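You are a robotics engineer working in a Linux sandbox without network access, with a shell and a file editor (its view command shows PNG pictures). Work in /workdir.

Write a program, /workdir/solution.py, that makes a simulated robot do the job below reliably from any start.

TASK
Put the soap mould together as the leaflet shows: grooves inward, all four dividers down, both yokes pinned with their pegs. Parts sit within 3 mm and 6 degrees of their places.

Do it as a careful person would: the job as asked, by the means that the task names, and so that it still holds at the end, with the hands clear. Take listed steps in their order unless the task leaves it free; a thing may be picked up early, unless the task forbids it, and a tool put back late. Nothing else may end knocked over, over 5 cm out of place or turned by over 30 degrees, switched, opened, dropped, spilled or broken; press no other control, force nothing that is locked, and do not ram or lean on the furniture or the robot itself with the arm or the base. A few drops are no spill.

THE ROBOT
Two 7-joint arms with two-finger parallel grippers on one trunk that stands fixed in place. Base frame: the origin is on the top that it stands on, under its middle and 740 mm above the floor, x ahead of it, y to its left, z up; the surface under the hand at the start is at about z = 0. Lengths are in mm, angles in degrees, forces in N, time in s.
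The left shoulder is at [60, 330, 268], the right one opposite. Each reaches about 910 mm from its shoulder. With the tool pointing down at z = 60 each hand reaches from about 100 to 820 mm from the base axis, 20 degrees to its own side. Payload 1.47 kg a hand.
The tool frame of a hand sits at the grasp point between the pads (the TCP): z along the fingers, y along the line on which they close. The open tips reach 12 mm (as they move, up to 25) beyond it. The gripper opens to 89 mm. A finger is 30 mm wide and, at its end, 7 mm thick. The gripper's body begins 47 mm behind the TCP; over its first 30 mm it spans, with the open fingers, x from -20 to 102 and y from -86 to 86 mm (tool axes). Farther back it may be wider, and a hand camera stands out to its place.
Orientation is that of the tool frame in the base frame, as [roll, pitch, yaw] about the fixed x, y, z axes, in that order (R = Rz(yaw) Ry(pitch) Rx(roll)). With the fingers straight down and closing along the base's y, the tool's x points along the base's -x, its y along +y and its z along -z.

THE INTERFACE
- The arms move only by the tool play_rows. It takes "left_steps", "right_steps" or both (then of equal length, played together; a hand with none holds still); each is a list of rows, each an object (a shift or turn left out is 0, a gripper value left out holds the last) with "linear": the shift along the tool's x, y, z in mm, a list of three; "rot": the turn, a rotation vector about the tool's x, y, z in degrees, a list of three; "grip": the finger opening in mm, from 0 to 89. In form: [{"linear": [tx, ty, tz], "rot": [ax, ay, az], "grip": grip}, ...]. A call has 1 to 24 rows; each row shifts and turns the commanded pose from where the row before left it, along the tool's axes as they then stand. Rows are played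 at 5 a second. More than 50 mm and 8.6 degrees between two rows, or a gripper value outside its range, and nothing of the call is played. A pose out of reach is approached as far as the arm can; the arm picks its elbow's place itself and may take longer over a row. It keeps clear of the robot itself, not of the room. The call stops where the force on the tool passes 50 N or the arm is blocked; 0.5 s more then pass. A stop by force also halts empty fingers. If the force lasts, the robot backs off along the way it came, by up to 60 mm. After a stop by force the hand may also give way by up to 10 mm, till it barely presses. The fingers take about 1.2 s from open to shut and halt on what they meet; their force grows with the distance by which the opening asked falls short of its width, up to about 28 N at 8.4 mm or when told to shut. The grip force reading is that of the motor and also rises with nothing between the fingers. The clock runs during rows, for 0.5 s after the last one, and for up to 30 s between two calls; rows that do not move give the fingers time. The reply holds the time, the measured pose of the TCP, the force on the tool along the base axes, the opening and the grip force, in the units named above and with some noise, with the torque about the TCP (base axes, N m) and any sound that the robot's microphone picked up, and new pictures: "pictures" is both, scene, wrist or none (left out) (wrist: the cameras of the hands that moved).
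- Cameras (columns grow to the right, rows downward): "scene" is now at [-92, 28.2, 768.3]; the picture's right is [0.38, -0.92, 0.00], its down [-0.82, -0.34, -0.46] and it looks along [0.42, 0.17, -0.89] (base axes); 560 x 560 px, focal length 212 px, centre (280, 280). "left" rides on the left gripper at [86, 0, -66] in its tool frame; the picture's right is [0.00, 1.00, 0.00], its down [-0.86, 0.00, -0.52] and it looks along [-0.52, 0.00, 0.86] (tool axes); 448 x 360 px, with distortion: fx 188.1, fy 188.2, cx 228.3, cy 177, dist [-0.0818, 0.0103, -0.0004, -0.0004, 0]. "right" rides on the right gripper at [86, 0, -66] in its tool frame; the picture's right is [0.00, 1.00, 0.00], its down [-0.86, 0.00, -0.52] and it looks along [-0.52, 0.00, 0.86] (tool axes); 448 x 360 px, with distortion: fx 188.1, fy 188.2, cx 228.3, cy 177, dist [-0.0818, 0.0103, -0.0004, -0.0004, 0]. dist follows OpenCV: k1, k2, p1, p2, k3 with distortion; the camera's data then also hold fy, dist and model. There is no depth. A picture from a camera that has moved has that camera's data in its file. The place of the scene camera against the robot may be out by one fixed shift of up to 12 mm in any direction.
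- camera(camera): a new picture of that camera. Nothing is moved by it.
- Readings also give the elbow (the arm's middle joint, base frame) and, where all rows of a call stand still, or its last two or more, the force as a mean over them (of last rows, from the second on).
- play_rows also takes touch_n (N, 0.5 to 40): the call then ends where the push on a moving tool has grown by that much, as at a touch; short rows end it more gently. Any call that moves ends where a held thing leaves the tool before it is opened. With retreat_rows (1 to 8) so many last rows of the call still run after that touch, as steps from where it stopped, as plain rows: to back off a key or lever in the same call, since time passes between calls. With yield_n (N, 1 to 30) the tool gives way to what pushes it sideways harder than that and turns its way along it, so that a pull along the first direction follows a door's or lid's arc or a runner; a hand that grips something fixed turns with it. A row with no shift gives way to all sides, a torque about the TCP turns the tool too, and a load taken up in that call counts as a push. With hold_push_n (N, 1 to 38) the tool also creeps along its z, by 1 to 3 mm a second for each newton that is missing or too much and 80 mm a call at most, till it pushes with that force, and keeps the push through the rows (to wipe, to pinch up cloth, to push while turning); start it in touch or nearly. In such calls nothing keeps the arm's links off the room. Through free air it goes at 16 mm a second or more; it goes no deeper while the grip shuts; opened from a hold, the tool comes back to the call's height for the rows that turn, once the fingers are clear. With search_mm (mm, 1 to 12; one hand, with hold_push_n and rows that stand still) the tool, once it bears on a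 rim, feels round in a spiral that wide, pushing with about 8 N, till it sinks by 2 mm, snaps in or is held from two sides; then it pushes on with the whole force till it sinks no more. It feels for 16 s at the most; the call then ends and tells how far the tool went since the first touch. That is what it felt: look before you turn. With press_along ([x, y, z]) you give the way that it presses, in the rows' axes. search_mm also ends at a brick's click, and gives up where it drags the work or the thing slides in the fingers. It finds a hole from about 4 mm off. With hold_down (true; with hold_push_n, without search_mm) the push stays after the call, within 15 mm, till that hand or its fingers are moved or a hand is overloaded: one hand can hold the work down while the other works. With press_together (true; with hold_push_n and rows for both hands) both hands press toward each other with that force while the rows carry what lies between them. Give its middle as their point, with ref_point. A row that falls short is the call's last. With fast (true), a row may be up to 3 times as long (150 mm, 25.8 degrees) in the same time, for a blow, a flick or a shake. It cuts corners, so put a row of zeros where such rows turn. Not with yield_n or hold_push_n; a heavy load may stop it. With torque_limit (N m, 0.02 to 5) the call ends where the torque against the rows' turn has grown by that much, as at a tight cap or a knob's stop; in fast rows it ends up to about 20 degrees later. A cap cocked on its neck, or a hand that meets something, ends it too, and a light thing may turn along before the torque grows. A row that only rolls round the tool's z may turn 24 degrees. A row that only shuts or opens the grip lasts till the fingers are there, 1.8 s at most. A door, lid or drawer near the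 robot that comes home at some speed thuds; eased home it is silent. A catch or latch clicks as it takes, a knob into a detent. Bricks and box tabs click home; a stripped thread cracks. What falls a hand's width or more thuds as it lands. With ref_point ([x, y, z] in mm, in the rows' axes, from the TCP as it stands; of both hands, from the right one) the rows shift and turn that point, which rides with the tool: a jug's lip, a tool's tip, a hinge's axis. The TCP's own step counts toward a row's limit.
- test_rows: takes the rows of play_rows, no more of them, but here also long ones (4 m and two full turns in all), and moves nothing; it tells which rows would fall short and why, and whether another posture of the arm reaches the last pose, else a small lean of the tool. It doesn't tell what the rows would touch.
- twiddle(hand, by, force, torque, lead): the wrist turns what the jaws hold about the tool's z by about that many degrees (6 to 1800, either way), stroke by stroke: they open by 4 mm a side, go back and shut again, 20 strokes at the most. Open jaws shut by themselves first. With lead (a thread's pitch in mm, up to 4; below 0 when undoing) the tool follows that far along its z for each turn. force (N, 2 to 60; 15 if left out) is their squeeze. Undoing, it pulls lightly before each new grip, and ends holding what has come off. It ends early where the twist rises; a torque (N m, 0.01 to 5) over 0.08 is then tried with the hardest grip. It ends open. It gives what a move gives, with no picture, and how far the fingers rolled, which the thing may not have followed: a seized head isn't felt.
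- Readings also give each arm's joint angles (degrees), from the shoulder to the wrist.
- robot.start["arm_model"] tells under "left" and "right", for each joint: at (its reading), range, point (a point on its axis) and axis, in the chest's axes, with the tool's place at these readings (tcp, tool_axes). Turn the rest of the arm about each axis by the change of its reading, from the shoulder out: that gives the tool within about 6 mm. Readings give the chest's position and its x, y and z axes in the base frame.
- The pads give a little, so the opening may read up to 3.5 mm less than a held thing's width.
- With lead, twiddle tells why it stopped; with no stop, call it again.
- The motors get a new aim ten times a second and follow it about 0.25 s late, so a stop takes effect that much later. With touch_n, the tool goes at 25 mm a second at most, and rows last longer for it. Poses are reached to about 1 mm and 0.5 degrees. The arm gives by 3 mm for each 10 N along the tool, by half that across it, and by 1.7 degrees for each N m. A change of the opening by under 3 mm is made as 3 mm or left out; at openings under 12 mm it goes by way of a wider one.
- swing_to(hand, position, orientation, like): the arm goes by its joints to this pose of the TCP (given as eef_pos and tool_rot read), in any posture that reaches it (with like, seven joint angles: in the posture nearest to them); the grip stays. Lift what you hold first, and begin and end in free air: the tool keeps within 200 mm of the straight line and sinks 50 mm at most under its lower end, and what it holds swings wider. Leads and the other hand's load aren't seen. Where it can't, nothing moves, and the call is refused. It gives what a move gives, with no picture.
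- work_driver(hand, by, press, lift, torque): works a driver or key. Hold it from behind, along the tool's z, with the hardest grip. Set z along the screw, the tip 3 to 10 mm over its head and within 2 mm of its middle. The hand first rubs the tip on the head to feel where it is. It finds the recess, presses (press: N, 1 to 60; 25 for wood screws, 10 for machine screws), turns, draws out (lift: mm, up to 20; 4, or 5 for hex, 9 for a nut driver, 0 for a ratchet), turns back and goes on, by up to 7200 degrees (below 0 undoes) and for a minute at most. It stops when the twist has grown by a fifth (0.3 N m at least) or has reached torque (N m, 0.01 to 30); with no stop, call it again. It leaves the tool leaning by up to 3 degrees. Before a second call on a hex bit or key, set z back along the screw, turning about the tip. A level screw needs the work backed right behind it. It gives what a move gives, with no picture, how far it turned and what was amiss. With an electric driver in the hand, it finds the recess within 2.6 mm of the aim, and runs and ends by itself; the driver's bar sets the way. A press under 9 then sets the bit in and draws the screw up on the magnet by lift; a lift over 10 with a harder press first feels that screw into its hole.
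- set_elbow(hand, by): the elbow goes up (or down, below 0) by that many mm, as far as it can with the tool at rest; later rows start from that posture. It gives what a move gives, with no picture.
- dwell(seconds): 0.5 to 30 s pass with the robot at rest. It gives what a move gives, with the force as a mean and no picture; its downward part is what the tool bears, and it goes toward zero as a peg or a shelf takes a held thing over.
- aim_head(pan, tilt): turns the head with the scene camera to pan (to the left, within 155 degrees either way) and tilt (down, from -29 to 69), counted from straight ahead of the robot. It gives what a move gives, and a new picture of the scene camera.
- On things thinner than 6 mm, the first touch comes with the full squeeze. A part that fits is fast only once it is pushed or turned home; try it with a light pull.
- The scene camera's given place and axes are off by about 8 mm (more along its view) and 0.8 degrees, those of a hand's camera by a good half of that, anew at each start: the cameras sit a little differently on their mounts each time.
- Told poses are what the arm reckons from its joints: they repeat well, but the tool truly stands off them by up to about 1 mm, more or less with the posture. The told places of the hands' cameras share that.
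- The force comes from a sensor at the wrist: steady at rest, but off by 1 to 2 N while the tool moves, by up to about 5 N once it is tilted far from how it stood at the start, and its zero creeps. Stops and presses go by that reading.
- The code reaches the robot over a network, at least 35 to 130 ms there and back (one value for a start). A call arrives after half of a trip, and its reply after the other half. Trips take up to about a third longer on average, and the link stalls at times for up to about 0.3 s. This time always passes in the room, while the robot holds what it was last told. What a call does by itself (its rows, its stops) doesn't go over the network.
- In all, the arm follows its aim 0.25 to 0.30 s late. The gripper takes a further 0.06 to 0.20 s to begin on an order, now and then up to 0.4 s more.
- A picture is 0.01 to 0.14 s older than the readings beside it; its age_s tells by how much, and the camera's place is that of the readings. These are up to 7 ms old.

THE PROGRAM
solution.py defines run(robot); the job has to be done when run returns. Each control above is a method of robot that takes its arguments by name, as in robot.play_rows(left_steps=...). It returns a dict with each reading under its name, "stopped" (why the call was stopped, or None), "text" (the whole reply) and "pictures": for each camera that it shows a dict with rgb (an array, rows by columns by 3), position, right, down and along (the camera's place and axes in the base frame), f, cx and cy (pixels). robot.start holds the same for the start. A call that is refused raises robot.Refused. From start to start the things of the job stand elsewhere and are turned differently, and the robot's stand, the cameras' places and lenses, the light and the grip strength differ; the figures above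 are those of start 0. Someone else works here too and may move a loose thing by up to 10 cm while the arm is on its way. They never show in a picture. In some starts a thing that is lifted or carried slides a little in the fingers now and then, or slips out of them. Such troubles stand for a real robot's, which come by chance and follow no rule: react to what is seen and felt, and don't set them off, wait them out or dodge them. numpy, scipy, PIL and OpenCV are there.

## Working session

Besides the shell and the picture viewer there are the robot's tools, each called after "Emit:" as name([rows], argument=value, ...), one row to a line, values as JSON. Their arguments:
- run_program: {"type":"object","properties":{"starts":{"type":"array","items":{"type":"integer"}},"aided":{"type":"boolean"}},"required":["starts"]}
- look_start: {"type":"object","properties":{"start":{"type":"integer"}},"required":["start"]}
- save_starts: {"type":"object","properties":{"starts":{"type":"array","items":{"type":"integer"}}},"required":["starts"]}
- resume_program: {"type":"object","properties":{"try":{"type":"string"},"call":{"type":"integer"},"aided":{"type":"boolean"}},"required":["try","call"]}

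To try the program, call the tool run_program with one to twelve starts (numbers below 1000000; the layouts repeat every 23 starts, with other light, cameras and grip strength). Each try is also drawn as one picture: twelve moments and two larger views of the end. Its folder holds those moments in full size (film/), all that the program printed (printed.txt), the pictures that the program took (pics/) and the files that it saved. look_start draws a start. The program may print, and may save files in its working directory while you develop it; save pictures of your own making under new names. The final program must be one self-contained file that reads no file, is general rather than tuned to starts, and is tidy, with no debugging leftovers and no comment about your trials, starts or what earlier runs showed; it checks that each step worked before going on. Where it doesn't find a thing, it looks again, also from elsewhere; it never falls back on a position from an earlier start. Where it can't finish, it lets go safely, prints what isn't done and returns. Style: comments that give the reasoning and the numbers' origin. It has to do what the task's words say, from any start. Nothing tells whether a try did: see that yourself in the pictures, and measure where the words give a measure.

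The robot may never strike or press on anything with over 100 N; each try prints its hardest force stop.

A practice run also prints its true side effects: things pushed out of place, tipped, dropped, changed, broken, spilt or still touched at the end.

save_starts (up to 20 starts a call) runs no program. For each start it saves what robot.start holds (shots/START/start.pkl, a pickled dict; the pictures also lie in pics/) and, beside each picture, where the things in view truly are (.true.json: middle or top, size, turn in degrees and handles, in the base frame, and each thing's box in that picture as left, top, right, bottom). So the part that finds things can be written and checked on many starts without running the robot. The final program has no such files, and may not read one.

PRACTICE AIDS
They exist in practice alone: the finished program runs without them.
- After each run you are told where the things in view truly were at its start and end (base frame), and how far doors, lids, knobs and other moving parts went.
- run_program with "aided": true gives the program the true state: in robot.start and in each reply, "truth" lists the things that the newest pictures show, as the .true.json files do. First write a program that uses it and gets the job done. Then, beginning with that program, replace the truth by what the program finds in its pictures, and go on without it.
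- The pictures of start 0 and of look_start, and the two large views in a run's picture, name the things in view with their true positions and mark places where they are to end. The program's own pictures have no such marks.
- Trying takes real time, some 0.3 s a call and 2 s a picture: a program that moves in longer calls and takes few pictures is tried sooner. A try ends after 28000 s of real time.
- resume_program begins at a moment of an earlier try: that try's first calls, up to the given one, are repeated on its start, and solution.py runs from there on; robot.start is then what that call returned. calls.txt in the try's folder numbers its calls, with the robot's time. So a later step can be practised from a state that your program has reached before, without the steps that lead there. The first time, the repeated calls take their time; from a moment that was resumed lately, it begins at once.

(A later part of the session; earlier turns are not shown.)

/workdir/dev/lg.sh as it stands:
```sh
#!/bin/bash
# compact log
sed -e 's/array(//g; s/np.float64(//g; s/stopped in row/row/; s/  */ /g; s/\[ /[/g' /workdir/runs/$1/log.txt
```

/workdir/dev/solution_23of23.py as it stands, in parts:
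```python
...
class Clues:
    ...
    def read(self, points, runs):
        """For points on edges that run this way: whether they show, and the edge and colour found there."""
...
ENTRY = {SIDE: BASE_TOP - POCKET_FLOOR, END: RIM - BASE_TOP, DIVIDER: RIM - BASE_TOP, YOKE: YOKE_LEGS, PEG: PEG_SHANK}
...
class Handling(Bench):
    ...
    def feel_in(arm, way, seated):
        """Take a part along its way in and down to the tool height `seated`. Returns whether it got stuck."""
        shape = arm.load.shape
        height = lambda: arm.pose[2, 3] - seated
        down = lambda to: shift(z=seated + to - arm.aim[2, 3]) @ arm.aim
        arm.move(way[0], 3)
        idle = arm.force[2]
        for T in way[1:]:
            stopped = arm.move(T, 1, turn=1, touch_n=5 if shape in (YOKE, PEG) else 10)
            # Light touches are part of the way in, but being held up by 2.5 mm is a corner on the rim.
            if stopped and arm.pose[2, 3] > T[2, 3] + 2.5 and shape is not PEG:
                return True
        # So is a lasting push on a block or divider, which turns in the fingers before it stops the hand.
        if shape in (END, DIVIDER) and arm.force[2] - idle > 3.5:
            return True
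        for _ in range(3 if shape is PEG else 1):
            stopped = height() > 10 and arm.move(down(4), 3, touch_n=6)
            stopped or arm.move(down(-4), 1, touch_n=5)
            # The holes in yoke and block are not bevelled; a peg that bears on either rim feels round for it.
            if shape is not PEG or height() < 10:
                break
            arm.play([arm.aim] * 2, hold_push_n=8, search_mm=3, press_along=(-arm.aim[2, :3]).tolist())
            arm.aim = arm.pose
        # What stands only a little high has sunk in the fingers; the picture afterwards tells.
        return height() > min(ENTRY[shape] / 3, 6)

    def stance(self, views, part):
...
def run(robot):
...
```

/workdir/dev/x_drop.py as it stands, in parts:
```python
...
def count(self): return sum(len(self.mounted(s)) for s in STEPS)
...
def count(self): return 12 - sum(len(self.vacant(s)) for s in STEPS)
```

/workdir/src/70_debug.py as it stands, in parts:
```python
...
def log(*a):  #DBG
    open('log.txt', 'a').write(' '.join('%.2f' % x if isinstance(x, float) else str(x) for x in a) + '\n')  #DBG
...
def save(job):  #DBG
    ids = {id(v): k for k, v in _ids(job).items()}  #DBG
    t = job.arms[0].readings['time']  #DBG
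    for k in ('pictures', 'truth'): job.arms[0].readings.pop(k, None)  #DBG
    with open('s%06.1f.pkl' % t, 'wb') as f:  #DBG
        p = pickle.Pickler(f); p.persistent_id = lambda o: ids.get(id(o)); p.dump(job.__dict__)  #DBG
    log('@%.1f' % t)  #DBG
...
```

```bash
cd /workdir && sed -n 1,32p src/55_grasps.py; sed -n '/^def way_in/,$p' src/55_grasps.py; python - <<'E'
import glob,re,subprocess,os,collections
S=collections.defaultdict(list); slip=collections.Counter()
for d in sorted(glob.glob('runs/0[23]*')):
    b=os.path.basename(d)
    if not os.path.exists(d+'/log.txt') or b[:3] not in ('022','023','029','030','031','036','037'): continue
    L=subprocess.run(['bash','dev/lg.sh',b],capture_output=True,text=True).stdout.splitlines()
    shape=None;cur=None
    for i,l in enumerate(L):
        m=re.match(r'plan (grooved side|end block|divider|yoke|peg)',l)
        if m: shape=m.group(1)
        if l.startswith('grip') and shape: cur=[0.0]; S[shape].append(cur)
        if l.startswith(' regard') and cur is not None:
            cur[0]=max(cur[0],-float(l.split('[')[1].split()[2]))
        if 'slipped' in l: slip[shape]+=1; print(b,shape,'sunk before',cur, L[i-1][:40])
for k,v in S.items():
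    v=sorted(round(c[0]) for c in v); print(k,len(v),[x for x in v if x>2],'slips',slip[k])
E
```

```text
# ---------------------------------------------------------------- ways to hold a part
# For each kind of part: the width that the fingers take, how far down its top they reach,
# how far from its middle they may do so, and how far above its seat it first meets the mould.
WIDTH = {SIDE: 16, END: 18, DIVIDER: 5, YOKE: 20, PEG: 18}
REACH = {SIDE: 26, END: 24, DIVIDER: 24, YOKE: 12.5, PEG: 17}
OFF_CENTRE = {SIDE: (0, -39, 39, -78, 78), END: (0, -22, 22), DIVIDER: (0,), YOKE: (0, -33, 33), PEG: (0,)}
ENTRY = {SIDE: BASE_TOP - POCKET_FLOOR, END: RIM - BASE_TOP, DIVIDER: RIM - BASE_TOP, YOKE: YOKE_LEGS, PEG: PEG_SHANK}
# The blocks by which a part can be picked up however it lies, and the axes across which.
# Pads touch a round piece only along its middle.
HANDLES = {SIDE: [(SIDE.bounds, (1, 2))], END: [(END.bounds, (0, 1, 2))],
           DIVIDER: [(DIVIDER.hull[0], (0, 1)), (box(15, 2.5, (0, 76)), (2,))],
           YOKE: [(box(50, 10, (YOKE_LEGS, 30)), (1, 2))],
           PEG: [(box(2, 9, (PEG_SHANK, 46)), (1,)), (box(2, 3.3, (0, 20)), (1,)), (box(2, 2, (0, 49)), (2,))]}


# The tool's pose in a part's frame, the width between the pads, and how wide they open to get there.
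# A grasp `seats` the part if the fingers can stay on all the way into the mould.
Grasp = collections.namedtuple('Grasp', 'cost T width opening seats')


def twins(shape):
    """The turns that leave a part looking the same."""
    return [spin(z=a) for a in range(0, 360, {SIDE: 360, PEG: 15}.get(shape, 180))]


def all_rests(shape):
    return [rest @ twin for rest in shape.rests for twin in twins(shape)[::6 if shape is PEG else 1]]


@functools.cache
def way_in(shape, end, face):
    """A part's way into the mould, as poses about its seat, with one lower corner leading.

    Pockets and grooves have no more play than the arm has scatter. So a side's corner dips in well
    clear of the walls and is drawn against the long one and then the short one, which nudges the
    loose base into line. A block or divider feels to and fro for the groove at one end, leans on
    that side a little, and feels for the groove at its other end.
    """
    # The corner's way in from the end wall, in from the long wall and down from the rim; pitch, roll, yaw.
    if shape is SIDE:
        stages = [(5, 3, -3, 3, 12, 0), (5, 3, 2.5, 3, 12, 0), (5, -2.5, 2.7, 3, 12, 0), (5, -2, 7, 3, 0, 0),
                  (-3, -1.5, 7, 3, 0, 0), (-4, -1.5, 7.5, 1, 0, 0), (-4, -1.5, 7.5, 0, 0, 0)]
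    elif shape in (END, DIVIDER):
        stages = [(2, 0, -4, 6, 0, 0), (2, 0, 1.5, 6, 0, 0), (2, 2, 1.7, 6, 0, 0), (2, -2, 1.9, 6, 0, 0),
                  (2, 0, 2.1, 6, 0, 0), (1, 0, 5, 6, 0, 0), (-2, 0, 5.5, 6, 0, 0), (-2, 0, 5.5, 2.8, 0, 0),
                  (-2, 0, 5.5, 2.6, 0, 1.7), (-2, 0, 5.5, 2.4, 0, -1.7), (-2, 0, 5.5, 2.2, 0, 0),
                  (-2, 0, 7, 0, 0, 0), (0, 0, 10, 0, 0, 0)]
    else:
        stages = [(0, 0, -4, 0, 0, 0), (0, 0, 6, 0, 0, 0)]
    corner = shape.bounds[1] * (end, face, 0)
    return [pose(corner + (-end * x, -face * y, ENTRY[shape] - depth), (0, 0, yaw)) @ spin(y=end * pitch)
            @ spin(x=-face * roll) @ shift(*-corner) for x, y, depth, pitch, roll, yaw in stages]


def apart(shape, A, B):
    """How far a part's ends lie apart between two poses of it."""
    points = corners(shape.bounds)
    return norm(apply(A, points) - apply(B, points)).max()
022_start3 end block sunk before [0.0] plan end block 0.40 ('right', 'insert', 
023_start1 divider sunk before [0.0] grip 4.70 [0. 0.8 0.6] [0.33 0.12 -0.21 
023_start19 end block sunk before [0.0] plan end block 0.90 ('right', 'insert', 
023_start20 end block sunk before [0.0] grip 18.00 [-0.1 0.3 0.4] [-0.26 0.05 -0
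023_start9 end block sunk before [0.0] plan end block 0.44 ('left', 'insert', [
029_start24 divider sunk before [0.0] grip 5.00 [0.2 -0.2 0.7] [0.18 -0.71 -0.
029_start24 divider sunk before [0.0] grip 5.00 [0.4 -1. 0.7] [-0.64 0.09 0.4 
029_start39 peg sunk before [0.0] grip 18.00 [-0.3 0.3 -0.2] [-0.48 0.07 -
031_start5 end block sunk before [0.0] grip 18.00 [0.1 -0.1 -0.2] [0.13 0.43 0.
036_start113 grooved side sunk before [0.0] plan grooved side 0.92 ('left', 'insert'
037_start200 grooved side sunk before [0.0] plan grooved side 0.38 ('right', 'insert
037_start201 end block sunk before [12.07]  down row 15 (r [0. -0.2 0.9] 9.33
037_start201 divider sunk before [0.0] grip 4.80 [0.2 0. 0.3] [-0.11 0.07 0.19 
037_start204 end block sunk before [0.0] grip 18.00 [-0.3 -0.1 0.2] [-0.2 0.26 -0
037_start204 end block sunk before [0.0] grip 18.00 [0.2 -0.5 0.4] [-0.45 -0.61 0
037_start208 grooved side sunk before [0.0] grip 16.00 [-0.7 0.2 0.2] [0.05 0.1 0.04
grooved side 114 [3, 3, 3, 3, 3, 4, 5, 5, 5, 6, 6, 6, 6, 7, 9, 10, 13, 14, 15] slips 3
end block 115 [3, 4, 4, 5, 5, 5, 5, 6, 11, 12, 13, 14] slips 8
divider 184 [3, 3, 3, 3, 4, 4, 4, 5, 5, 6, 6, 6, 6, 7, 7, 7, 7, 7, 8, 10, 11, 14, 14] slips 4
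yoke 88 [3, 9] slips 0
peg 92 [3] slips 1
```

```bash
cd /workdir && python - <<'E'
p='src/60_job.py'; s=open(p).read()
a="""        # What stands only a little high has sunk in the fingers; the picture afterwards tells.
        return height() > min(ENTRY[shape] / 3, 6)
"""
b="""        # A hand that stops only a little high holds a part that is home but has sunk in the fingers.
        # Drawing that out again would risk dropping it, so it is let go; the picture afterwards tells.
        return height() > min(ENTRY[shape] / 3, 10)
"""
assert s.count(a)==1; open(p,'w').write(s.replace(a,b))
E
bash dev/final.sh && diff dev/solution_23of23.py solution.py; grep -nE "DBG|log\(|truth|pickle|open\(|start [0-9]|run [0-9]|trial" solution.py
```

```text
lint ok
unused: ['HOLDER_FLOOR']
1828,1829c1828,1830
<         # What stands only a little high has sunk in the fingers; the picture afterwards tells.
<         return height() > min(ENTRY[shape] / 3, 6)
---
>         # A hand that stops only a little high holds a part that is home but has sunk in the fingers.
>         # Drawing that out again would risk dropping it, so it is let go; the picture afterwards tells.
>         return height() > min(ENTRY[shape] / 3, 10)
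351:        log = np.log(cv2.GaussianBlur(self.rgb, (0, 0), 1.0) + 3)
670:    inner, outer = (sample(np.log(grey + 5), views[0].pixels(side - shifts[:, None])) for side in q)
703:        # Walls run 25 mm beyond the far and left edges, of which 20 are kept as a margin.
831:        level = cv2.GaussianBlur(np.log(view.rgb + 25), (0, 0), 0.9)
934:        profile = np.log(sample(cv2.GaussianBlur(view.rgb, (0, 0), 0.6), uv) + 10)
```

Emit:
run_program(starts=[300,301,302,303,304,305,306,307,308,309,310,311])

```text
start 300: the program ran to its end; ended at 685 s after 375 calls; force stops 0; side effects: none; picture: runs/038_start300/film.png
truly, at the start (base frame, mm): mould base middle [231.0, -117.0, 10.0], turned -176.0 degrees; grooved side middle [282.0, 299.0, 33.0], turned 79.0 degrees; end block middle [401.0, 275.0, 28.0], turned 105.0 degrees; blue yoke middle [432.0, 124.0, 15.0], turned 3.0 degrees; grooved side middle [247.0, -408.0, 33.0], turned -90.0 degrees; end block middle [165.0, 137.0, 28.0], turned -86.0 degrees; blue yoke middle [460.0, 420.0, 15.0], turned -25.0 degrees; locking peg middle [499.0, -363.0, 25.0], turned 5.0 degrees; divider middle [350.0, -299.0, 42.0], turned -89.0 degrees; divider middle [350.0, -349.0, 42.0], turned -89.0 degrees; divider middle [351.0, -399.0, 42.0], turned -89.0 degrees; divider middle [351.0, -449.0, 42.0], turned -89.0 degrees; divider holder middle [351.0, -404.0, 9.0], turned -89.0 degrees; leaflet middle [606.0, -106.0, 133.0], turned -94.0 degrees
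truly, at the end (base frame, mm): mould base middle [231.0, -114.0, 10.0], turned -176.0 degrees; grooved side middle [229.0, -68.0, 44.0], turned 4.0 degrees; end block middle [335.0, -108.0, 48.0], turned 3.0 degrees; blue yoke middle [432.0, 124.0, 15.0], turned 3.0 degrees; grooved side middle [234.0, -160.0, 44.0], turned -176.0 degrees; end block middle [127.0, -121.0, 48.0], turned -177.0 degrees; blue yoke middle [460.0, 420.0, 15.0], turned -25.0 degrees; divider middle [290.0, -110.0, 58.0], turned -177.0 degrees; divider middle [211.0, -116.0, 58.0], turned -177.0 degrees; divider middle [222.0, -449.0, 3.0], turned 11.0 degrees; divider middle [251.0, -113.0, 58.0], turned 4.0 degrees; divider holder middle [351.0, -403.0, 9.0], turned -89.0 degrees; leaflet middle [606.0, -106.0, 133.0], turned -94.0 degrees; soap pot middle [630.0, 440.0, 65.0], turned -82.0 degrees
Trying again: the grooved side has slipped out of the fingers.
Trying again: the grooved side did not go down.
Trying again: the divider has slipped out of the fingers.
Not finished: no arm can get at the divider. Not in place: 1 x divider, 2 x yoke, 2 x peg.

start 301: the program ran to its end; ended at 763 s after 424 calls; force stops 0; side effects: none; picture: runs/038_start301/film.png
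truly, at the start (base frame, mm): mould base middle [240.0, 16.0, 10.0], turned -89.0 degrees; grooved side middle [249.0, 366.0, 33.0], turned 96.0 degrees; end block middle [36.0, 216.0, 28.0], turned -170.0 degrees; blue yoke middle [449.0, 241.0, 15.0], turned 57.0 degrees; grooved side middle [176.0, -308.0, 33.0], turned -80.0 degrees; end block middle [391.0, 131.0, 28.0], turned 59.0 degrees; blue yoke middle [291.0, 548.0, 15.0], turned 77.0 degrees; divider middle [442.0, -122.0, 42.0], turned -100.0 degrees; divider middle [434.0, -171.0, 42.0], turned -100.0 degrees; divider middle [426.0, -220.0, 42.0], turned -100.0 degrees; divider middle [417.0, -270.0, 42.0], turned -100.0 degrees; divider holder middle [425.0, -225.0, 9.0], turned -100.0 degrees; leaflet middle [634.0, -77.0, 133.0], turned -95.0 degrees; soap pot middle [630.0, 490.0, 65.0], turned -82.0 degrees
truly, at the end (base frame, mm): mould base middle [241.0, 9.0, 10.0], turned -88.0 degrees; grooved side middle [286.0, 10.0, 44.0], turned -88.0 degrees; end block middle [237.0, 113.0, 48.0], turned -88.0 degrees; blue yoke middle [244.0, -95.0, 76.0], turned 92.0 degrees; locking peg middle [237.0, 113.0, 86.0], turned -11.0 degrees; grooved side middle [195.0, 7.0, 44.0], turned 92.0 degrees; end block middle [244.0, -95.0, 48.0], turned -88.0 degrees; blue yoke middle [237.0, 113.0, 76.0], turned 92.0 degrees; locking peg middle [244.0, -95.0, 86.0], turned 157.0 degrees; divider middle [240.0, 28.0, 58.0], turned -88.0 degrees; divider middle [242.0, -50.0, 58.0], turned -88.0 degrees; divider middle [239.0, 67.0, 58.0], turned -88.0 degrees; divider middle [241.0, -11.0, 58.0], turned -88.0 degrees; divider holder middle [425.0, -225.0, 9.0], turned -100.0 degrees; soap pot middle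 [630.0, 490.0, 65.0], turned -82.0 degrees
The mould is put together.

start 302: the program ran to its end; ended at 838 s after 470 calls; force stops 0; side effects: none; picture: runs/038_start302/film.png
truly, at the start (base frame, mm): mould base middle [287.0, 132.0, 10.0], turned -90.0 degrees; grooved side middle [237.0, 452.0, 33.0], turned 98.0 degrees; end block middle [154.0, 127.0, 28.0], turned 42.0 degrees; blue yoke middle [415.0, 397.0, 15.0], turned 106.0 degrees; locking peg middle [205.0, -253.0, 25.0], turned 168.0 degrees; grooved side middle [127.0, -116.0, 33.0], turned -70.0 degrees; end block middle [405.0, 262.0, 28.0], turned -169.0 degrees; blue yoke middle [413.0, 527.0, 15.0], turned 93.0 degrees; locking peg middle [443.0, -261.0, 25.0], turned -174.0 degrees; divider middle [336.0, -102.0, 42.0], turned -92.0 degrees; divider middle [334.0, -152.0, 42.0], turned -92.0 degrees; divider middle [332.0, -202.0, 42.0], turned -92.0 degrees; divider middle [330.0, -252.0, 42.0], turned -92.0 degrees; divider holder middle [332.0, -207.0, 9.0], turned -92.0 degrees; leaflet middle [619.0, 178.0, 133.0], turned -92.0 degrees
truly, at the end (base frame, mm): mould base middle [290.0, 133.0, 10.0], turned -92.0 degrees; grooved side middle [336.0, 131.0, 44.0], turned -92.0 degrees; blue yoke middle [288.0, 28.0, 76.0], turned 88.0 degrees; locking peg middle [294.0, 236.0, 86.0], turned 127.0 degrees; grooved side middle [245.0, 135.0, 44.0], turned 88.0 degrees; end block middle [294.0, 237.0, 48.0], turned -92.0 degrees; blue yoke middle [294.0, 236.0, 76.0], turned -92.0 degrees; locking peg middle [288.0, 28.0, 86.0], turned -173.0 degrees; divider middle [289.0, 113.0, 58.0], turned -92.0 degrees; divider middle [291.0, 191.0, 58.0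], turned -92.0 degrees; divider middle [288.0, 74.0, 58.0], turned -92.0 degrees; divider middle [290.0, 152.0, 58.0], turned -92.0 degrees; divider holder middle [332.0, -207.0, 9.0], turned -92.0 degrees; leaflet middle [619.0, 178.0, 133.0], turned -92.0 degrees
Trying again: the grooved side did not go down.
The mould is put together.

start 303: the program ran to its end; ended at 793 s after 427 calls; force stops 0; side effects: none; picture: runs/038_start303/film.png
truly, at the start (base frame, mm): mould base middle [242.0, 16.0, 10.0], turned -93.0 degrees; grooved side middle [250.0, 315.0, 33.0], turned 99.0 degrees; end block middle [358.0, -76.0, 28.0], turned -168.0 degrees; blue yoke middle [413.0, 153.0, 15.0], turned -36.0 degrees; locking peg middle [412.0, -185.0, 25.0], turned 9.0 degrees; grooved side middle [185.0, -329.0, 33.0], turned -84.0 degrees; end block middle [461.0, 276.0, 28.0], turned -178.0 degrees; blue yoke middle [357.0, 401.0, 15.0], turned -132.0 degrees; locking peg middle [441.0, -348.0, 25.0], turned -80.0 degrees; divider middle [329.0, -224.0, 42.0], turned -93.0 degrees; divider middle [327.0, -273.0, 42.0], turned -93.0 degrees; divider middle [325.0, -323.0, 42.0], turned -93.0 degrees; divider middle [323.0, -373.0, 42.0], turned -93.0 degrees; leaflet middle [629.0, 16.0, 133.0], turned -91.0 degrees; divider holder middle [325.0, -328.0, 9.0], turned -93.0 degrees
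truly, at the end (base frame, mm): mould base middle [244.0, 14.0, 10.0], turned -93.0 degrees; grooved side middle [289.0, 12.0, 44.0], turned -93.0 degrees; end block middle [251.0, 119.0, 48.0], turned 87.0 degrees; blue yoke middle [251.0, 119.0, 76.0], turned -93.0 degrees; locking peg middle [239.0, -89.0, 86.0], turned -24.0 degrees; grooved side middle [198.0, 18.0, 44.0], turned 87.0 degrees; end block middle [238.0, -89.0, 48.0], turned 87.0 degrees; blue yoke middle [238.0, -89.0, 76.0], turned -93.0 degrees; locking peg middle [251.0, 119.0, 86.0], turned -83.0 degrees; divider middle [243.0, -5.0, 58.0], turned -94.0 degrees; divider middle [247.0, 73.0, 58.0], turned -93.0 degrees; divider middle [245.0, 35.0, 58.0], turned -93.0 degrees; divider middle [240.0, -44.0, 58.0], turned -94.0 degrees; divider holder middle [325.0, -328.0, 9.0], turned -93.0 degrees
The mould is put together.

start 304: the program ran to its end; ended at 732 s after 407 calls; force stops 0; side effects: none; picture: runs/038_start304/film.png
truly, at the start (base frame, mm): mould base middle [313.0, 276.0, 10.0], turned -7.0 degrees; end block middle [407.0, 520.0, 28.0], turned -77.0 degrees; blue yoke middle [73.0, 503.0, 15.0], turned 17.0 degrees; locking peg middle [240.0, 154.0, 25.0], turned 108.0 degrees; grooved side middle [166.0, -23.0, 33.0], turned -101.0 degrees; end block middle [435.0, 444.0, 28.0], turned -163.0 degrees; blue yoke middle [418.0, 726.0, 15.0], turned 48.0 degrees; locking peg middle [498.0, 135.0, 25.0], turned -46.0 degrees; divider middle [442.0, 63.0, 42.0], turned -108.0 degrees; divider middle [427.0, 16.0, 42.0], turned -108.0 degrees; divider middle [411.0, -32.0, 42.0], turned -108.0 degrees; divider middle [396.0, -80.0, 42.0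], turned -108.0 degrees; leaflet middle [608.0, 377.0, 133.0], turned -91.0 degrees; divider holder middle [410.0, -37.0, 9.0], turned -108.0 degrees; soap pot middle [630.0, 790.0, 65.0], turned -82.0 degrees
truly, at the end (base frame, mm): mould base middle [313.0, 276.0, 10.0], turned -8.0 degrees; grooved side middle [320.0, 321.0, 44.0], turned -8.0 degrees; end block middle [210.0, 291.0, 48.0], turned -8.0 degrees; blue yoke middle [211.0, 291.0, 76.0], turned 172.0 degrees; locking peg middle [211.0, 291.0, 86.0], turned -179.0 degrees; grooved side middle [307.0, 231.0, 44.0], turned 172.0 degrees; end block middle [417.0, 263.0, 48.0], turned 172.0 degrees; blue yoke middle [417.0, 263.0, 76.0], turned 172.0 degrees; divider middle [256.0, 284.0, 58.0], turned 172.0 degrees; divider middle [294.0, 279.0, 58.0], turned 172.0 degrees; divider middle [371.0, 268.0, 58.0], turned 172.0 degrees; divider middle [332.0, 273.0, 58.0], turned -8.0 degrees; divider holder middle [410.0, -37.0, 9.0], turned -108.0 degrees; leaflet middle [608.0, 377.0, 133.0], turned -91.0 degrees
The mould is put together.

start 305: the program ran to its end; ended at 914 s after 495 calls; force stops 0; side effects: none; picture: runs/038_start305/film.png
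truly, at the start (base frame, mm): mould base middle [176.0, 14.0, 10.0], turned -99.0 degrees; grooved side middle [215.0, 358.0, 33.0], turned 88.0 degrees; end block middle [154.0, 283.0, 28.0], turned -29.0 degrees; blue yoke middle [406.0, 315.0, 15.0], turned -101.0 degrees; locking peg middle [90.0, -216.0, 25.0], turned -9.0 degrees; grooved side middle [241.0, -324.0, 33.0], turned -108.0 degrees; end block middle [418.0, 167.0, 28.0], turned 40.0 degrees; blue yoke middle [307.0, 422.0, 15.0], turned 146.0 degrees; locking peg middle [369.0, -109.0, 25.0], turned 112.0 degrees; divider middle [387.0, -211.0, 42.0], turned -92.0 degrees; divider middle [385.0, -261.0, 42.0], turned -92.0 degrees; divider middle [384.0, -311.0, 42.0], turned -92.0 degrees; divider middle [383.0, -361.0, 42.0], turned -92.0 degrees; leaflet middle [640.0, -78.0, 133.0], turned -90.0 degrees; divider holder middle [384.0, -316.0, 9.0], turned -92.0 degrees
truly, at the end (base frame, mm): mould base middle [178.0, 15.0, 10.0], turned -100.0 degrees; grooved side middle [134.0, 23.0, 44.0], turned 80.0 degrees; end block middle [197.0, 117.0, 48.0], turned 80.0 degrees; blue yoke middle [161.0, -87.0, 76.0], turned 80.0 degrees; locking peg middle [197.0, 117.0, 86.0], turned -44.0 degrees; grooved side middle [223.0, 7.0, 44.0], turned -100.0 degrees; end block middle [161.0, -88.0, 48.0], turned -100.0 degrees; blue yoke middle [197.0, 117.0, 76.0], turned -100.0 degrees; locking peg middle [161.0, -87.0, 86.0], turned 12.0 degrees; divider middle [182.0, 34.0, 58.0], turned -100.0 degrees; divider middle [188.0, 72.0, 58.0], turned -100.0 degrees; divider middle [175.0, -4.0, 58.0], turned -100.0 degrees; divider middle [169.0, -43.0, 58.0], turned 80.0 degrees; divider holder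 middle [384.0, -316.0, 9.0], turned -92.0 degrees
Trying again: the yoke did not go down.
The mould is put together.

start 306: the program ran to its end; ended at 819 s after 445 calls; force stops 0; side effects: none; picture: runs/038_start306/film.png
truly, at the start (base frame, mm): mould base middle [304.0, 49.0, 10.0], turned -17.0 degrees; grooved side middle [240.0, 467.0, 33.0], turned 88.0 degrees; end block middle [182.0, 232.0, 28.0], turned -90.0 degrees; blue yoke middle [409.0, 511.0, 15.0], turned -178.0 degrees; locking peg middle [172.0, -106.0, 25.0], turned -8.0 degrees; grooved side middle [235.0, -220.0, 33.0], turned -90.0 degrees; end block middle [394.0, 234.0, 28.0], turned 131.0 degrees; locking peg middle [86.0, -168.0, 25.0], turned -162.0 degrees; divider middle [328.0, -130.0, 42.0], turned -73.0 degrees; divider middle [343.0, -178.0, 42.0], turned -73.0 degrees; divider middle [358.0, -226.0, 42.0], turned -73.0 degrees; divider middle [372.0, -273.0, 42.0], turned -73.0 degrees; leaflet middle [641.0, 180.0, 133.0], turned -91.0 degrees; divider holder middle [359.0, -230.0, 9.0], turned -73.0 degrees; soap pot middle [630.0, 590.0, 65.0], turned -82.0 degrees
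truly, at the end (base frame, mm): mould base middle [305.0, 48.0, 10.0], turned -18.0 degrees; grooved side middle [291.0, 4.0, 44.0], turned 163.0 degrees; end block middle [206.0, 79.0, 48.0], turned 162.0 degrees; blue yoke middle [404.0, 17.0, 76.0], turned 163.0 degrees; locking peg middle [405.0, 17.0, 86.0], turned 63.0 degrees; grooved side middle [319.0, 91.0, 44.0], turned -17.0 degrees; end block middle [405.0, 17.0, 48.0], turned 163.0 degrees; blue yoke middle [206.0, 79.0, 76.0], turned 163.0 degrees; locking peg middle [207.0, 79.0, 86.0], turned 152.0 degrees; divider middle [323.0, 41.0, 58.0], turned -17.0 degrees; divider middle [361.0, 30.0, 58.0], turned -18.0 degrees; divider middle [287.0, 53.0, 58.0], turned -18.0 degrees; divider middle [249.0, 65.0, 58.0], turned -18.0 degrees; divider holder middle [359.0, -230.0, 9.0], turned -73.0 degrees; leaflet middle [641.0, 180.0, 133.0], turned -91.0 degrees
Trying again: the grooved side has slipped out of the fingers.
The mould is put together.

start 307: the program ran to its end; ended at 764 s after 416 calls; force stops 0; side effects: none; picture: runs/038_start307/film.png
truly, at the start (base frame, mm): mould base middle [305.0, 118.0, 10.0], turned 1.0 degrees; grooved side middle [247.0, 491.0, 33.0], turned 65.0 degrees; end block middle [324.0, 260.0, 28.0], turned 131.0 degrees; blue yoke middle [402.0, 413.0, 15.0], turned -176.0 degrees; locking peg middle [265.0, -40.0, 25.0], turned -45.0 degrees; grooved side middle [284.0, -199.0, 33.0], turned -89.0 degrees; end block middle [196.0, 289.0, 28.0], turned -53.0 degrees; blue yoke middle [416.0, 620.0, 15.0], turned -75.0 degrees; locking peg middle [99.0, -4.0, 25.0], turned -173.0 degrees; divider middle [412.0, -137.0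, 42.0], turned -103.0 degrees; divider middle [401.0, -186.0, 42.0], turned -103.0 degrees; divider middle [390.0, -234.0, 42.0], turned -103.0 degrees; divider middle [379.0, -283.0, 42.0], turned -103.0 degrees; leaflet middle [645.0, 165.0, 133.0], turned -87.0 degrees; divider holder middle [388.0, -239.0, 9.0], turned -103.0 degrees; soap pot middle [630.0, 590.0, 65.0], turned -82.0 degrees
truly, at the end (base frame, mm): mould base middle [305.0, 115.0, 10.0], turned 0.0 degrees; grooved side middle [305.0, 161.0, 44.0], turned 0.0 degrees; end block middle [409.0, 116.0, 48.0], turned -180.0 degrees; blue yoke middle [409.0, 116.0, 76.0], turned 0.0 degrees; locking peg middle [409.0, 115.0, 86.0], turned -49.0 degrees; grooved side middle [306.0, 70.0, 44.0], turned -180.0 degrees; end block middle [201.0, 115.0, 48.0], turned -180.0 degrees; blue yoke middle [202.0, 115.0, 76.0], turned 1.0 degrees; locking peg middle [202.0, 115.0, 86.0], turned 149.0 degrees; divider middle [286.0, 115.0, 58.0], turned 0.0 degrees; divider middle [364.0, 116.0, 58.0], turned 0.0 degrees; divider middle [247.0, 115.0, 58.0], turned 0.0 degrees; divider middle [325.0, 116.0, 58.0], turned 0.0 degrees; leaflet middle [645.0, 165.0, 133.0], turned -87.0 degrees; divider holder middle [388.0, -239.0, 9.0], turned -103.0 degrees
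The mould is put together.

start 308: the program ran to its end; ended at 768 s after 419 calls; force stops 0; side effects: none; picture: runs/038_start308/film.png
truly, at the start (base frame, mm): mould base middle [303.0, -110.0, 10.0], turned -154.0 degrees; grooved side middle [319.0, 196.0, 33.0], turned 79.0 degrees; end block middle [419.0, 198.0, 28.0], turned -25.0 degrees; blue yoke middle [23.0, 167.0, 15.0], turned -61.0 degrees; locking peg middle [397.0, -593.0, 25.0], turned 167.0 degrees; grooved side middle [236.0, -435.0, 33.0], turned -88.0 degrees; end block middle [432.0, 76.0, 28.0], turned -102.0 degrees; blue yoke middle [288.0, 423.0, 15.0], turned -53.0 degrees; locking peg middle [480.0, -358.0, 25.0], turned 110.0 degrees; divider middle [342.0, -304.0, 42.0], turned -97.0 degrees; divider middle [336.0, -354.0, 42.0], turned -97.0 degrees; divider middle [330.0, -403.0, 42.0], turned -97.0 degrees; divider middle [323.0, -453.0, 42.0], turned -97.0 degrees; leaflet middle [632.0, -121.0, 133.0], turned -87.0 degrees; divider holder middle [329.0, -408.0, 9.0], turned -97.0 degrees; soap pot middle [630.0, 390.0, 65.0], turned -82.0 degrees
truly, at the end (base frame, mm): mould base middle [304.0, -108.0, 10.0], turned -154.0 degrees; grooved side middle [284.0, -66.0, 44.0], turned 26.0 degrees; end block middle [398.0, -63.0, 48.0], turned -154.0 degrees; blue yoke middle [210.0, -152.0, 76.0], turned 26.0 degrees; locking peg middle [397.0, -62.0, 86.0], turned -20.0 degrees; grooved side middle [324.0, -148.0, 44.0], turned -154.0 degrees; end block middle [210.0, -152.0, 48.0], turned 26.0 degrees; blue yoke middle [397.0, -62.0, 76.0], turned -154.0 degrees; locking peg middle [210.0, -151.0, 86.0], turned -2.0 degrees; divider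 middle [287.0, -116.0, 58.0], turned 26.0 degrees; divider middle [252.0, -133.0, 58.0], turned 26.0 degrees; divider middle [357.0, -83.0, 58.0], turned 26.0 degrees; divider middle [322.0, -99.0, 58.0], turned 26.0 degrees; leaflet middle [632.0, -121.0, 133.0], turned -87.0 degrees; soap pot middle [630.0, 390.0, 65.0], turned -82.0 degrees; divider holder middle [329.0, -408.0, 9.0], turned -97.0 degrees
The mould is put together.

start 309: the program ran to its end; ended at 986 s after 411 calls; force stops 0; side effects: none; picture: runs/038_start309/film.png
truly, at the start (base frame, mm): mould base middle [275.0, -64.0, 10.0], turned -150.0 degrees; grooved side middle [235.0, 240.0, 33.0], turned 90.0 degrees; end block middle [493.0, 151.0, 28.0], turned -68.0 degrees; blue yoke middle [106.0, 104.0, 15.0], turned -92.0 degrees; locking peg middle [444.0, -331.0, 25.0], turned -132.0 degrees; grooved side middle [189.0, -350.0, 33.0], turned -106.0 degrees; end block middle [461.0, 341.0, 28.0], turned -9.0 degrees; blue yoke middle [387.0, 220.0, 15.0], turned -37.0 degrees; locking peg middle [392.0, -614.0, 25.0], turned 75.0 degrees; divider middle [350.0, -264.0, 42.0], turned -89.0 degrees; divider middle [351.0, -314.0, 42.0], turned -89.0 degrees; divider middle [352.0, -364.0, 42.0], turned -89.0 degrees; divider middle [353.0, -414.0, 42.0], turned -89.0 degrees; leaflet middle [625.0, -146.0, 133.0], turned -91.0 degrees; divider holder middle [352.0, -369.0, 9.0], turned -89.0 degrees; soap pot middle [630.0, 390.0, 65.0], turned -82.0 degrees
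truly, at the end (base frame, mm): mould base middle [267.0, -66.0, 10.0], turned -150.0 degrees; grooved side middle [276.0, -83.0, 28.0], turned -150.0 degrees; end block middle [450.0, -160.0, 28.0], turned 0.0 degrees; blue yoke middle [106.0, 104.0, 15.0], turned -92.0 degrees; locking peg middle [444.0, -331.0, 25.0], turned -132.0 degrees; grooved side middle [244.0, -27.0, 44.0], turned 30.0 degrees; end block middle [461.0, 341.0, 28.0], turned -9.0 degrees; blue yoke middle [387.0, 220.0, 15.0], turned -37.0 degrees; locking peg middle [392.0, -614.0, 25.0], turned 75.0 degrees; divider middle [350.0, -264.0, 42.0], turned -89.0 degrees; divider middle [351.0, -314.0, 42.0], turned -89.0 degrees; divider middle [352.0, -364.0, 42.0], turned -89.0 degrees; divider middle [353.0, -414.0, 42.0], turned -89.0 degrees; leaflet middle [625.0, -146.0, 133.0], turned -91.0 degrees; divider holder middle [352.0, -369.0, 9.0], turned -89.0 degrees; soap pot middle [630.0, 390.0, 65.0], turned -82.0 degrees
Trying again: the mould does not show where it was.
Trying again: the end block did not go down.
Trying again: the mould does not show where it was.
Not finished: the mould base is not to be found. Not in place: 2 x end block, 4 x divider, 2 x yoke, 2 x peg.

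start 310: the program ran to its end; ended at 857 s after 485 calls; force stops 0; side effects: none; picture: runs/038_start310/film.png
truly, at the start (base frame, mm): mould base middle [353.0, 103.0, 10.0], turned 58.0 degrees; grooved side middle [222.0, 431.0, 33.0], turned 87.0 degrees; end block middle [163.0, 279.0, 28.0], turned -18.0 degrees; blue yoke middle [413.0, 355.0, 15.0], turned -65.0 degrees; locking peg middle [167.0, -273.0, 25.0], turned 55.0 degrees; grooved side middle [132.0, -108.0, 33.0], turned -82.0 degrees; end block middle [115.0, 107.0, 28.0], turned 71.0 degrees; blue yoke middle [333.0, 524.0, 15.0], turned -44.0 degrees; locking peg middle [444.0, -229.0, 25.0], turned -68.0 degrees; divider middle [350.0, -105.0, 42.0], turned -90.0 degrees; divider middle [350.0, -155.0, 42.0], turned -90.0 degrees; divider middle [350.0, -205.0, 42.0], turned -90.0 degrees; divider middle [350.0, -255.0, 42.0], turned -90.0 degrees; divider holder middle [350.0, -210.0, 9.0], turned -90.0 degrees; leaflet middle [642.0, 124.0, 133.0], turned -93.0 degrees; soap pot middle [630.0, 590.0, 65.0], turned -82.0 degrees
truly, at the end (base frame, mm): mould base middle [354.0, 102.0, 10.0], turned 58.0 degrees; grooved side middle [316.0, 127.0, 44.0], turned 58.0 degrees; end block middle [299.0, 14.0, 48.0], turned 58.0 degrees; blue yoke middle [410.0, 192.0, 76.0], turned -122.0 degrees; locking peg middle [409.0, 192.0, 86.0], turned 173.0 degrees; grooved side middle [393.0, 78.0, 44.0], turned -122.0 degrees; end block middle [409.0, 191.0, 48.0], turned 58.0 degrees; blue yoke middle [299.0, 15.0, 76.0], turned -122.0 degrees; locking peg middle [299.0, 15.0, 86.0], turned -101.0 degrees; divider middle [364.0, 120.0, 58.0], turned -123.0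 degrees; divider middle [324.0, 53.0, 58.0], turned 58.0 degrees; divider middle [386.0, 152.0, 58.0], turned 58.0 degrees; divider middle [344.0, 86.0, 58.0], turned -122.0 degrees; divider holder middle [350.0, -210.0, 9.0], turned -90.0 degrees; leaflet middle [642.0, 124.0, 133.0], turned -93.0 degrees
Trying again: the grooved side did not go down.
The mould is put together.

start 311: the program ran to its end; ended at 2284 s after 1118 calls; force stops 0; side effects: none; picture: runs/038_start311/film.png
truly, at the start (base frame, mm): mould base middle [291.0, 316.0, 10.0], turned 93.0 degrees; grooved side middle [235.0, 638.0, 33.0], turned 82.0 degrees; end block middle [355.0, 730.0, 28.0], turned 4.0 degrees; blue yoke middle [390.0, 610.0, 15.0], turned -98.0 degrees; locking peg middle [540.0, 73.0, 25.0], turned 166.0 degrees; grooved side middle [148.0, 93.0, 33.0], turned -75.0 degrees; blue yoke middle [414.0, 807.0, 15.0], turned -19.0 degrees; locking peg middle [201.0, -116.0, 25.0], turned 180.0 degrees; divider middle [316.0, 100.0, 42.0], turned -91.0 degrees; divider middle [316.0, 50.0, 42.0], turned -91.0 degrees; divider middle [315.0, 0.0, 42.0], turned -91.0 degrees; divider middle [315.0, -50.0, 42.0], turned -91.0 degrees; divider holder middle [315.0, -5.0, 9.0], turned -91.0 degrees; leaflet middle [638.0, 321.0, 133.0], turned -85.0 degrees; soap pot middle [630.0, 790.0, 65.0], turned -82.0 degrees
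truly, at the end (base frame, mm): mould base middle [293.0, 319.0, 10.0], turned 93.0 degrees; grooved side middle [338.0, 321.0, 44.0], turned -87.0 degrees; end block middle [297.0, 215.0, 48.0], turned -87.0 degrees; blue yoke middle [390.0, 610.0, 15.0], turned -98.0 degrees; locking peg middle [540.0, 73.0, 25.0], turned 166.0 degrees; grooved side middle [247.0, 317.0, 44.0], turned 93.0 degrees; end block middle [286.0, 423.0, 48.0], turned 93.0 degrees; blue yoke middle [414.0, 807.0, 15.0], turned -19.0 degrees; locking peg middle [201.0, -116.0, 25.0], turned 180.0 degrees; divider middle [293.0, 300.0, 58.0], turned -87.0 degrees; divider middle [289.0, 378.0, 58.0], turned 93.0 degrees; divider middle [325.0, 13.0, 21.0], turned -71.0 degrees; divider middle [295.0, 261.0, 58.0], turned -87.0 degrees; divider holder middle [312.0, 6.0, 9.0], turned -94.0 degrees; leaflet middle [638.0, 321.0, 133.0], turned -85.0 degrees
Trying again: the grooved side has slipped out of the fingers.
Trying again: the divider has slipped out of the fingers.
Trying again: the fingers did not get hold of the divider.
Trying again: the fingers did not get hold of the divider.
Trying again: the fingers did not get hold of the divider.
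Trying again: the divider holder does not show where it was.
Trying again: the fingers did not get hold of the divider.
Trying again: the fingers did not get hold of the divider.
Trying again: the fingers did not get hold of the divider.
Trying again: the fingers did not get hold of the divider.
Trying again: the fingers did not get hold of the divider.
Trying again: the fingers did not get hold of the divider.
Trying again: the fingers did not get hold of the divider.
Trying again: the fingers did not get hold of the divider.
Trying again: the fingers did not get hold of the divider.
Trying again: the fingers did not get hold of the divider.
Trying again: the fingers did not get hold of the divider.
Trying again: the fingers did not get hold of the divider.
Trying again: the fingers did not get hold of the divider.
Trying again: the fingers did not get hold of the divider.
Trying again: the fingers did not get hold of the divider.
Trying again: the fingers did not get hold of the divider.
Trying again: the fingers did not get hold of the divider.
Trying again: the fingers did not get hold of the divider.
Not finished: the fingers did not get hold of the divider. Not in place: 1 x divider, 2 x yoke, 2 x peg.
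```

```bash
cd /workdir && cp -r src dev/src_v2f && cat > dev/pm.py <<'E'
# montage of a run's pictures: pm.py RUN first last [cols] [scale]  (indices into the sorted list; negative ok)
import sys,glob
from PIL import Image,ImageDraw
fs=sorted(glob.glob(f'/workdir/runs/{sys.argv[1]}/pics/*.png'),key=lambda f:int(f.split('/')[-1].split('_')[0]))
print(len(fs)); fs=fs[int(sys.argv[2]):int(sys.argv[3]) or None]
c=int(sys.argv[4]) if len(sys.argv)>4 else 4; s=float(sys.argv[5]) if len(sys.argv)>5 else 0.75
w,h=int(448*s),int(360*s); W=Image.new('RGB',(w*c,h*((len(fs)+c-1)//c)))
for i,f in enumerate(fs):
    im=Image.open(f).convert('RGB').point(lambda v:int(255*(v/255)**0.75)).resize((w,h),Image.LANCZOS); ImageDraw.Draw(im).text((3,3),f.split('/')[-1][:-4],fill='yellow'); W.paste(im,(w*(i%c),h*(i//c)))
W.save('/workdir/dev/pm.png')
E
python dev/pm.py 038_start309 11 27
```

```text
87
```

View /workdir/dev/pm.png

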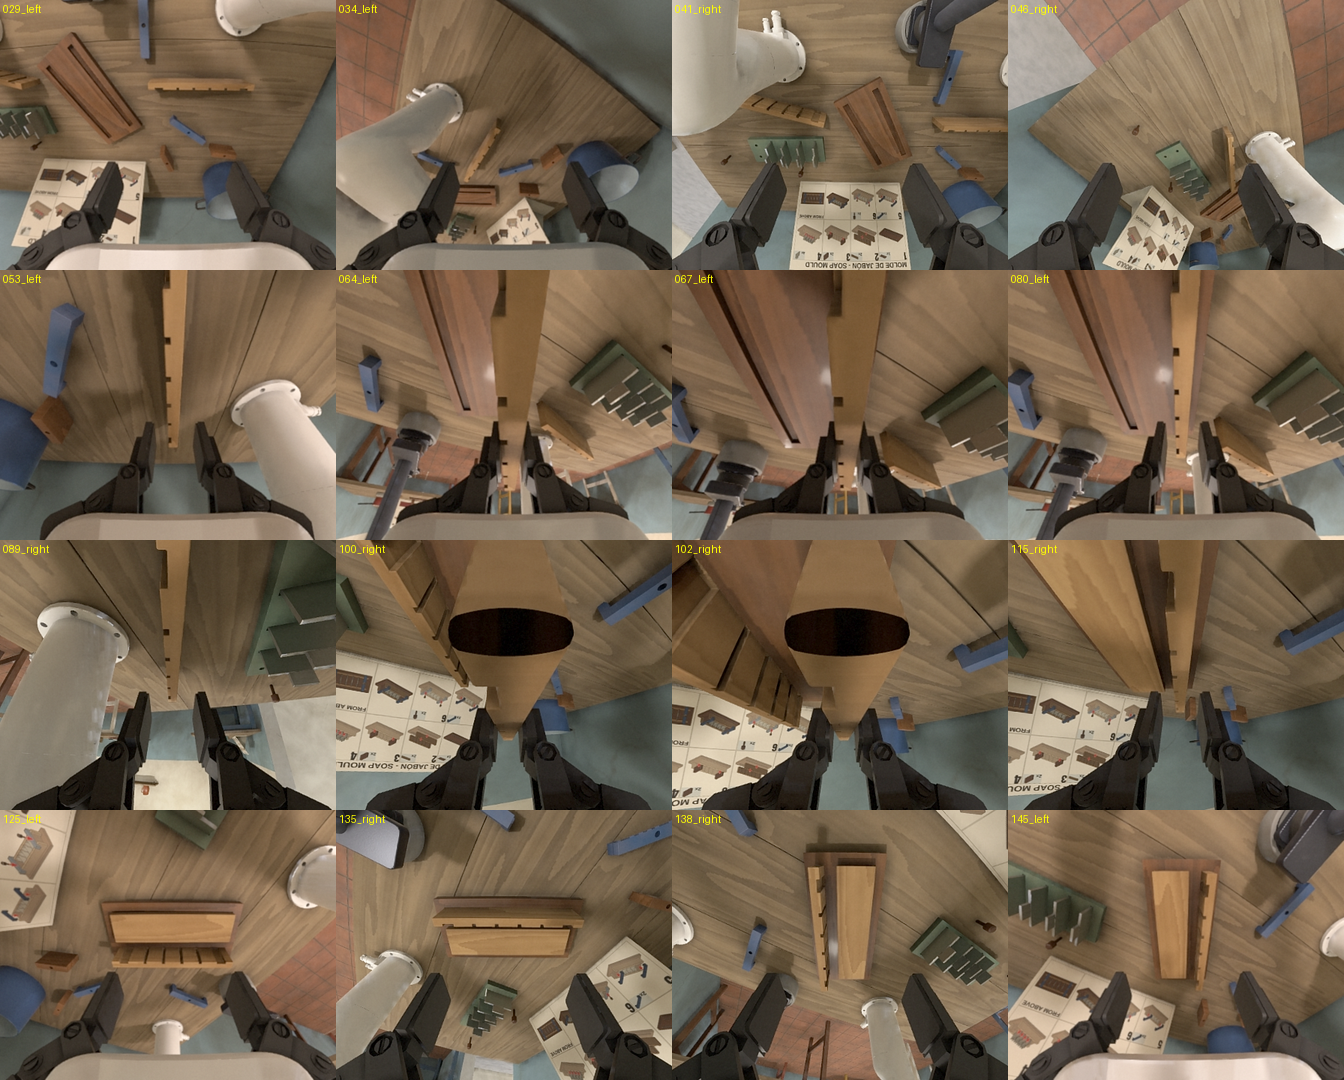

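```bash
cd /workdir && python - <<'E'
from PIL import Image
W=Image.new('RGB',(448*2*2,360*2*2))
for i,n in enumerate(['067_left','080_left','100_right','102_right']):
    W.paste(Image.open(f'runs/038_start309/pics/{n}.png').convert('RGB').point(lambda v:int(255*(v/255)**0.7)).resize((896,720),Image.LANCZOS),(896*(i%2),720*(i//2)))
W.resize((1500,1205),Image.LANCZOS).save('dev/pm.png')
E
sed -n 36,100p runs/038_start309/calls.txt | awk '{printf "%s:%s %s | ",$1,$2,substr($4,1,4)}'; echo; cat dev/resume.sh
```

```text
36:63.8 play | 37:63.8 came | 38:95.6 swin | 39:98.5 swin | 40:99.8 play | 41:101.5 play | 42:101.5 came | 43:104.8 play | 44:107.2 play | 45:108.5 play | 46:110.2 play | 47:111.6 play | 48:113.1 play | 49:116.3 swin | 50:117.3 play | 51:117.3 came | 52:122.2 play | 53:122.2 came | 54:124.2 play | 55:126.0 play | 56:127.8 play | 57:131.6 play | 58:134.0 play | 59:135.8 play | 60:137.0 play | 61:138.5 play | 62:139.7 play | 63:141.5 play | 64:141.5 came | 65:144.3 play | 66:146.7 swin | 67:149.3 swin | 68:151.4 swin | 69:153.4 swin | 70:154.8 play | 71:156.5 play | 72:156.6 came | 73:159.4 play | 74:161.8 play | 75:163.2 play | 76:165.0 play | 77:166.4 play | 78:167.7 play | 79:170.2 swin | 80:171.2 play | 81:171.2 came | 82:176.6 play | 83:176.7 came | 84:178.8 play | 85:180.6 play | 86:182.4 play | 87:186.2 play | 88:188.6 play | 89:190.2 play | 90:191.2 play | 91:192.7 play | 92:193.9 play | 93:195.5 play | 94:195.6 came | 95:197.7 play | 96:199.5 swin | 97:201.4 swin | 98:203.2 swin | 99:205.6 swin | 100:207.6 swin | 
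#!/bin/bash
# resume.sh run time : build a solution that resumes at a saved state; prints the call number
cd /workdir; cat src/*.py > solution.py
f=$(printf "/workdir/runs/%s/s%06.1f.pkl" $1 $2); echo "RESUME = '$f'" >> solution.py
[ -n "$3" ] && cat $3 >> solution.py
awk -v t=$2 '$2+0<=t+0.25{c=$0} END{print c}' runs/$1/calls.txt; ls $f
python dev/lint.py
```

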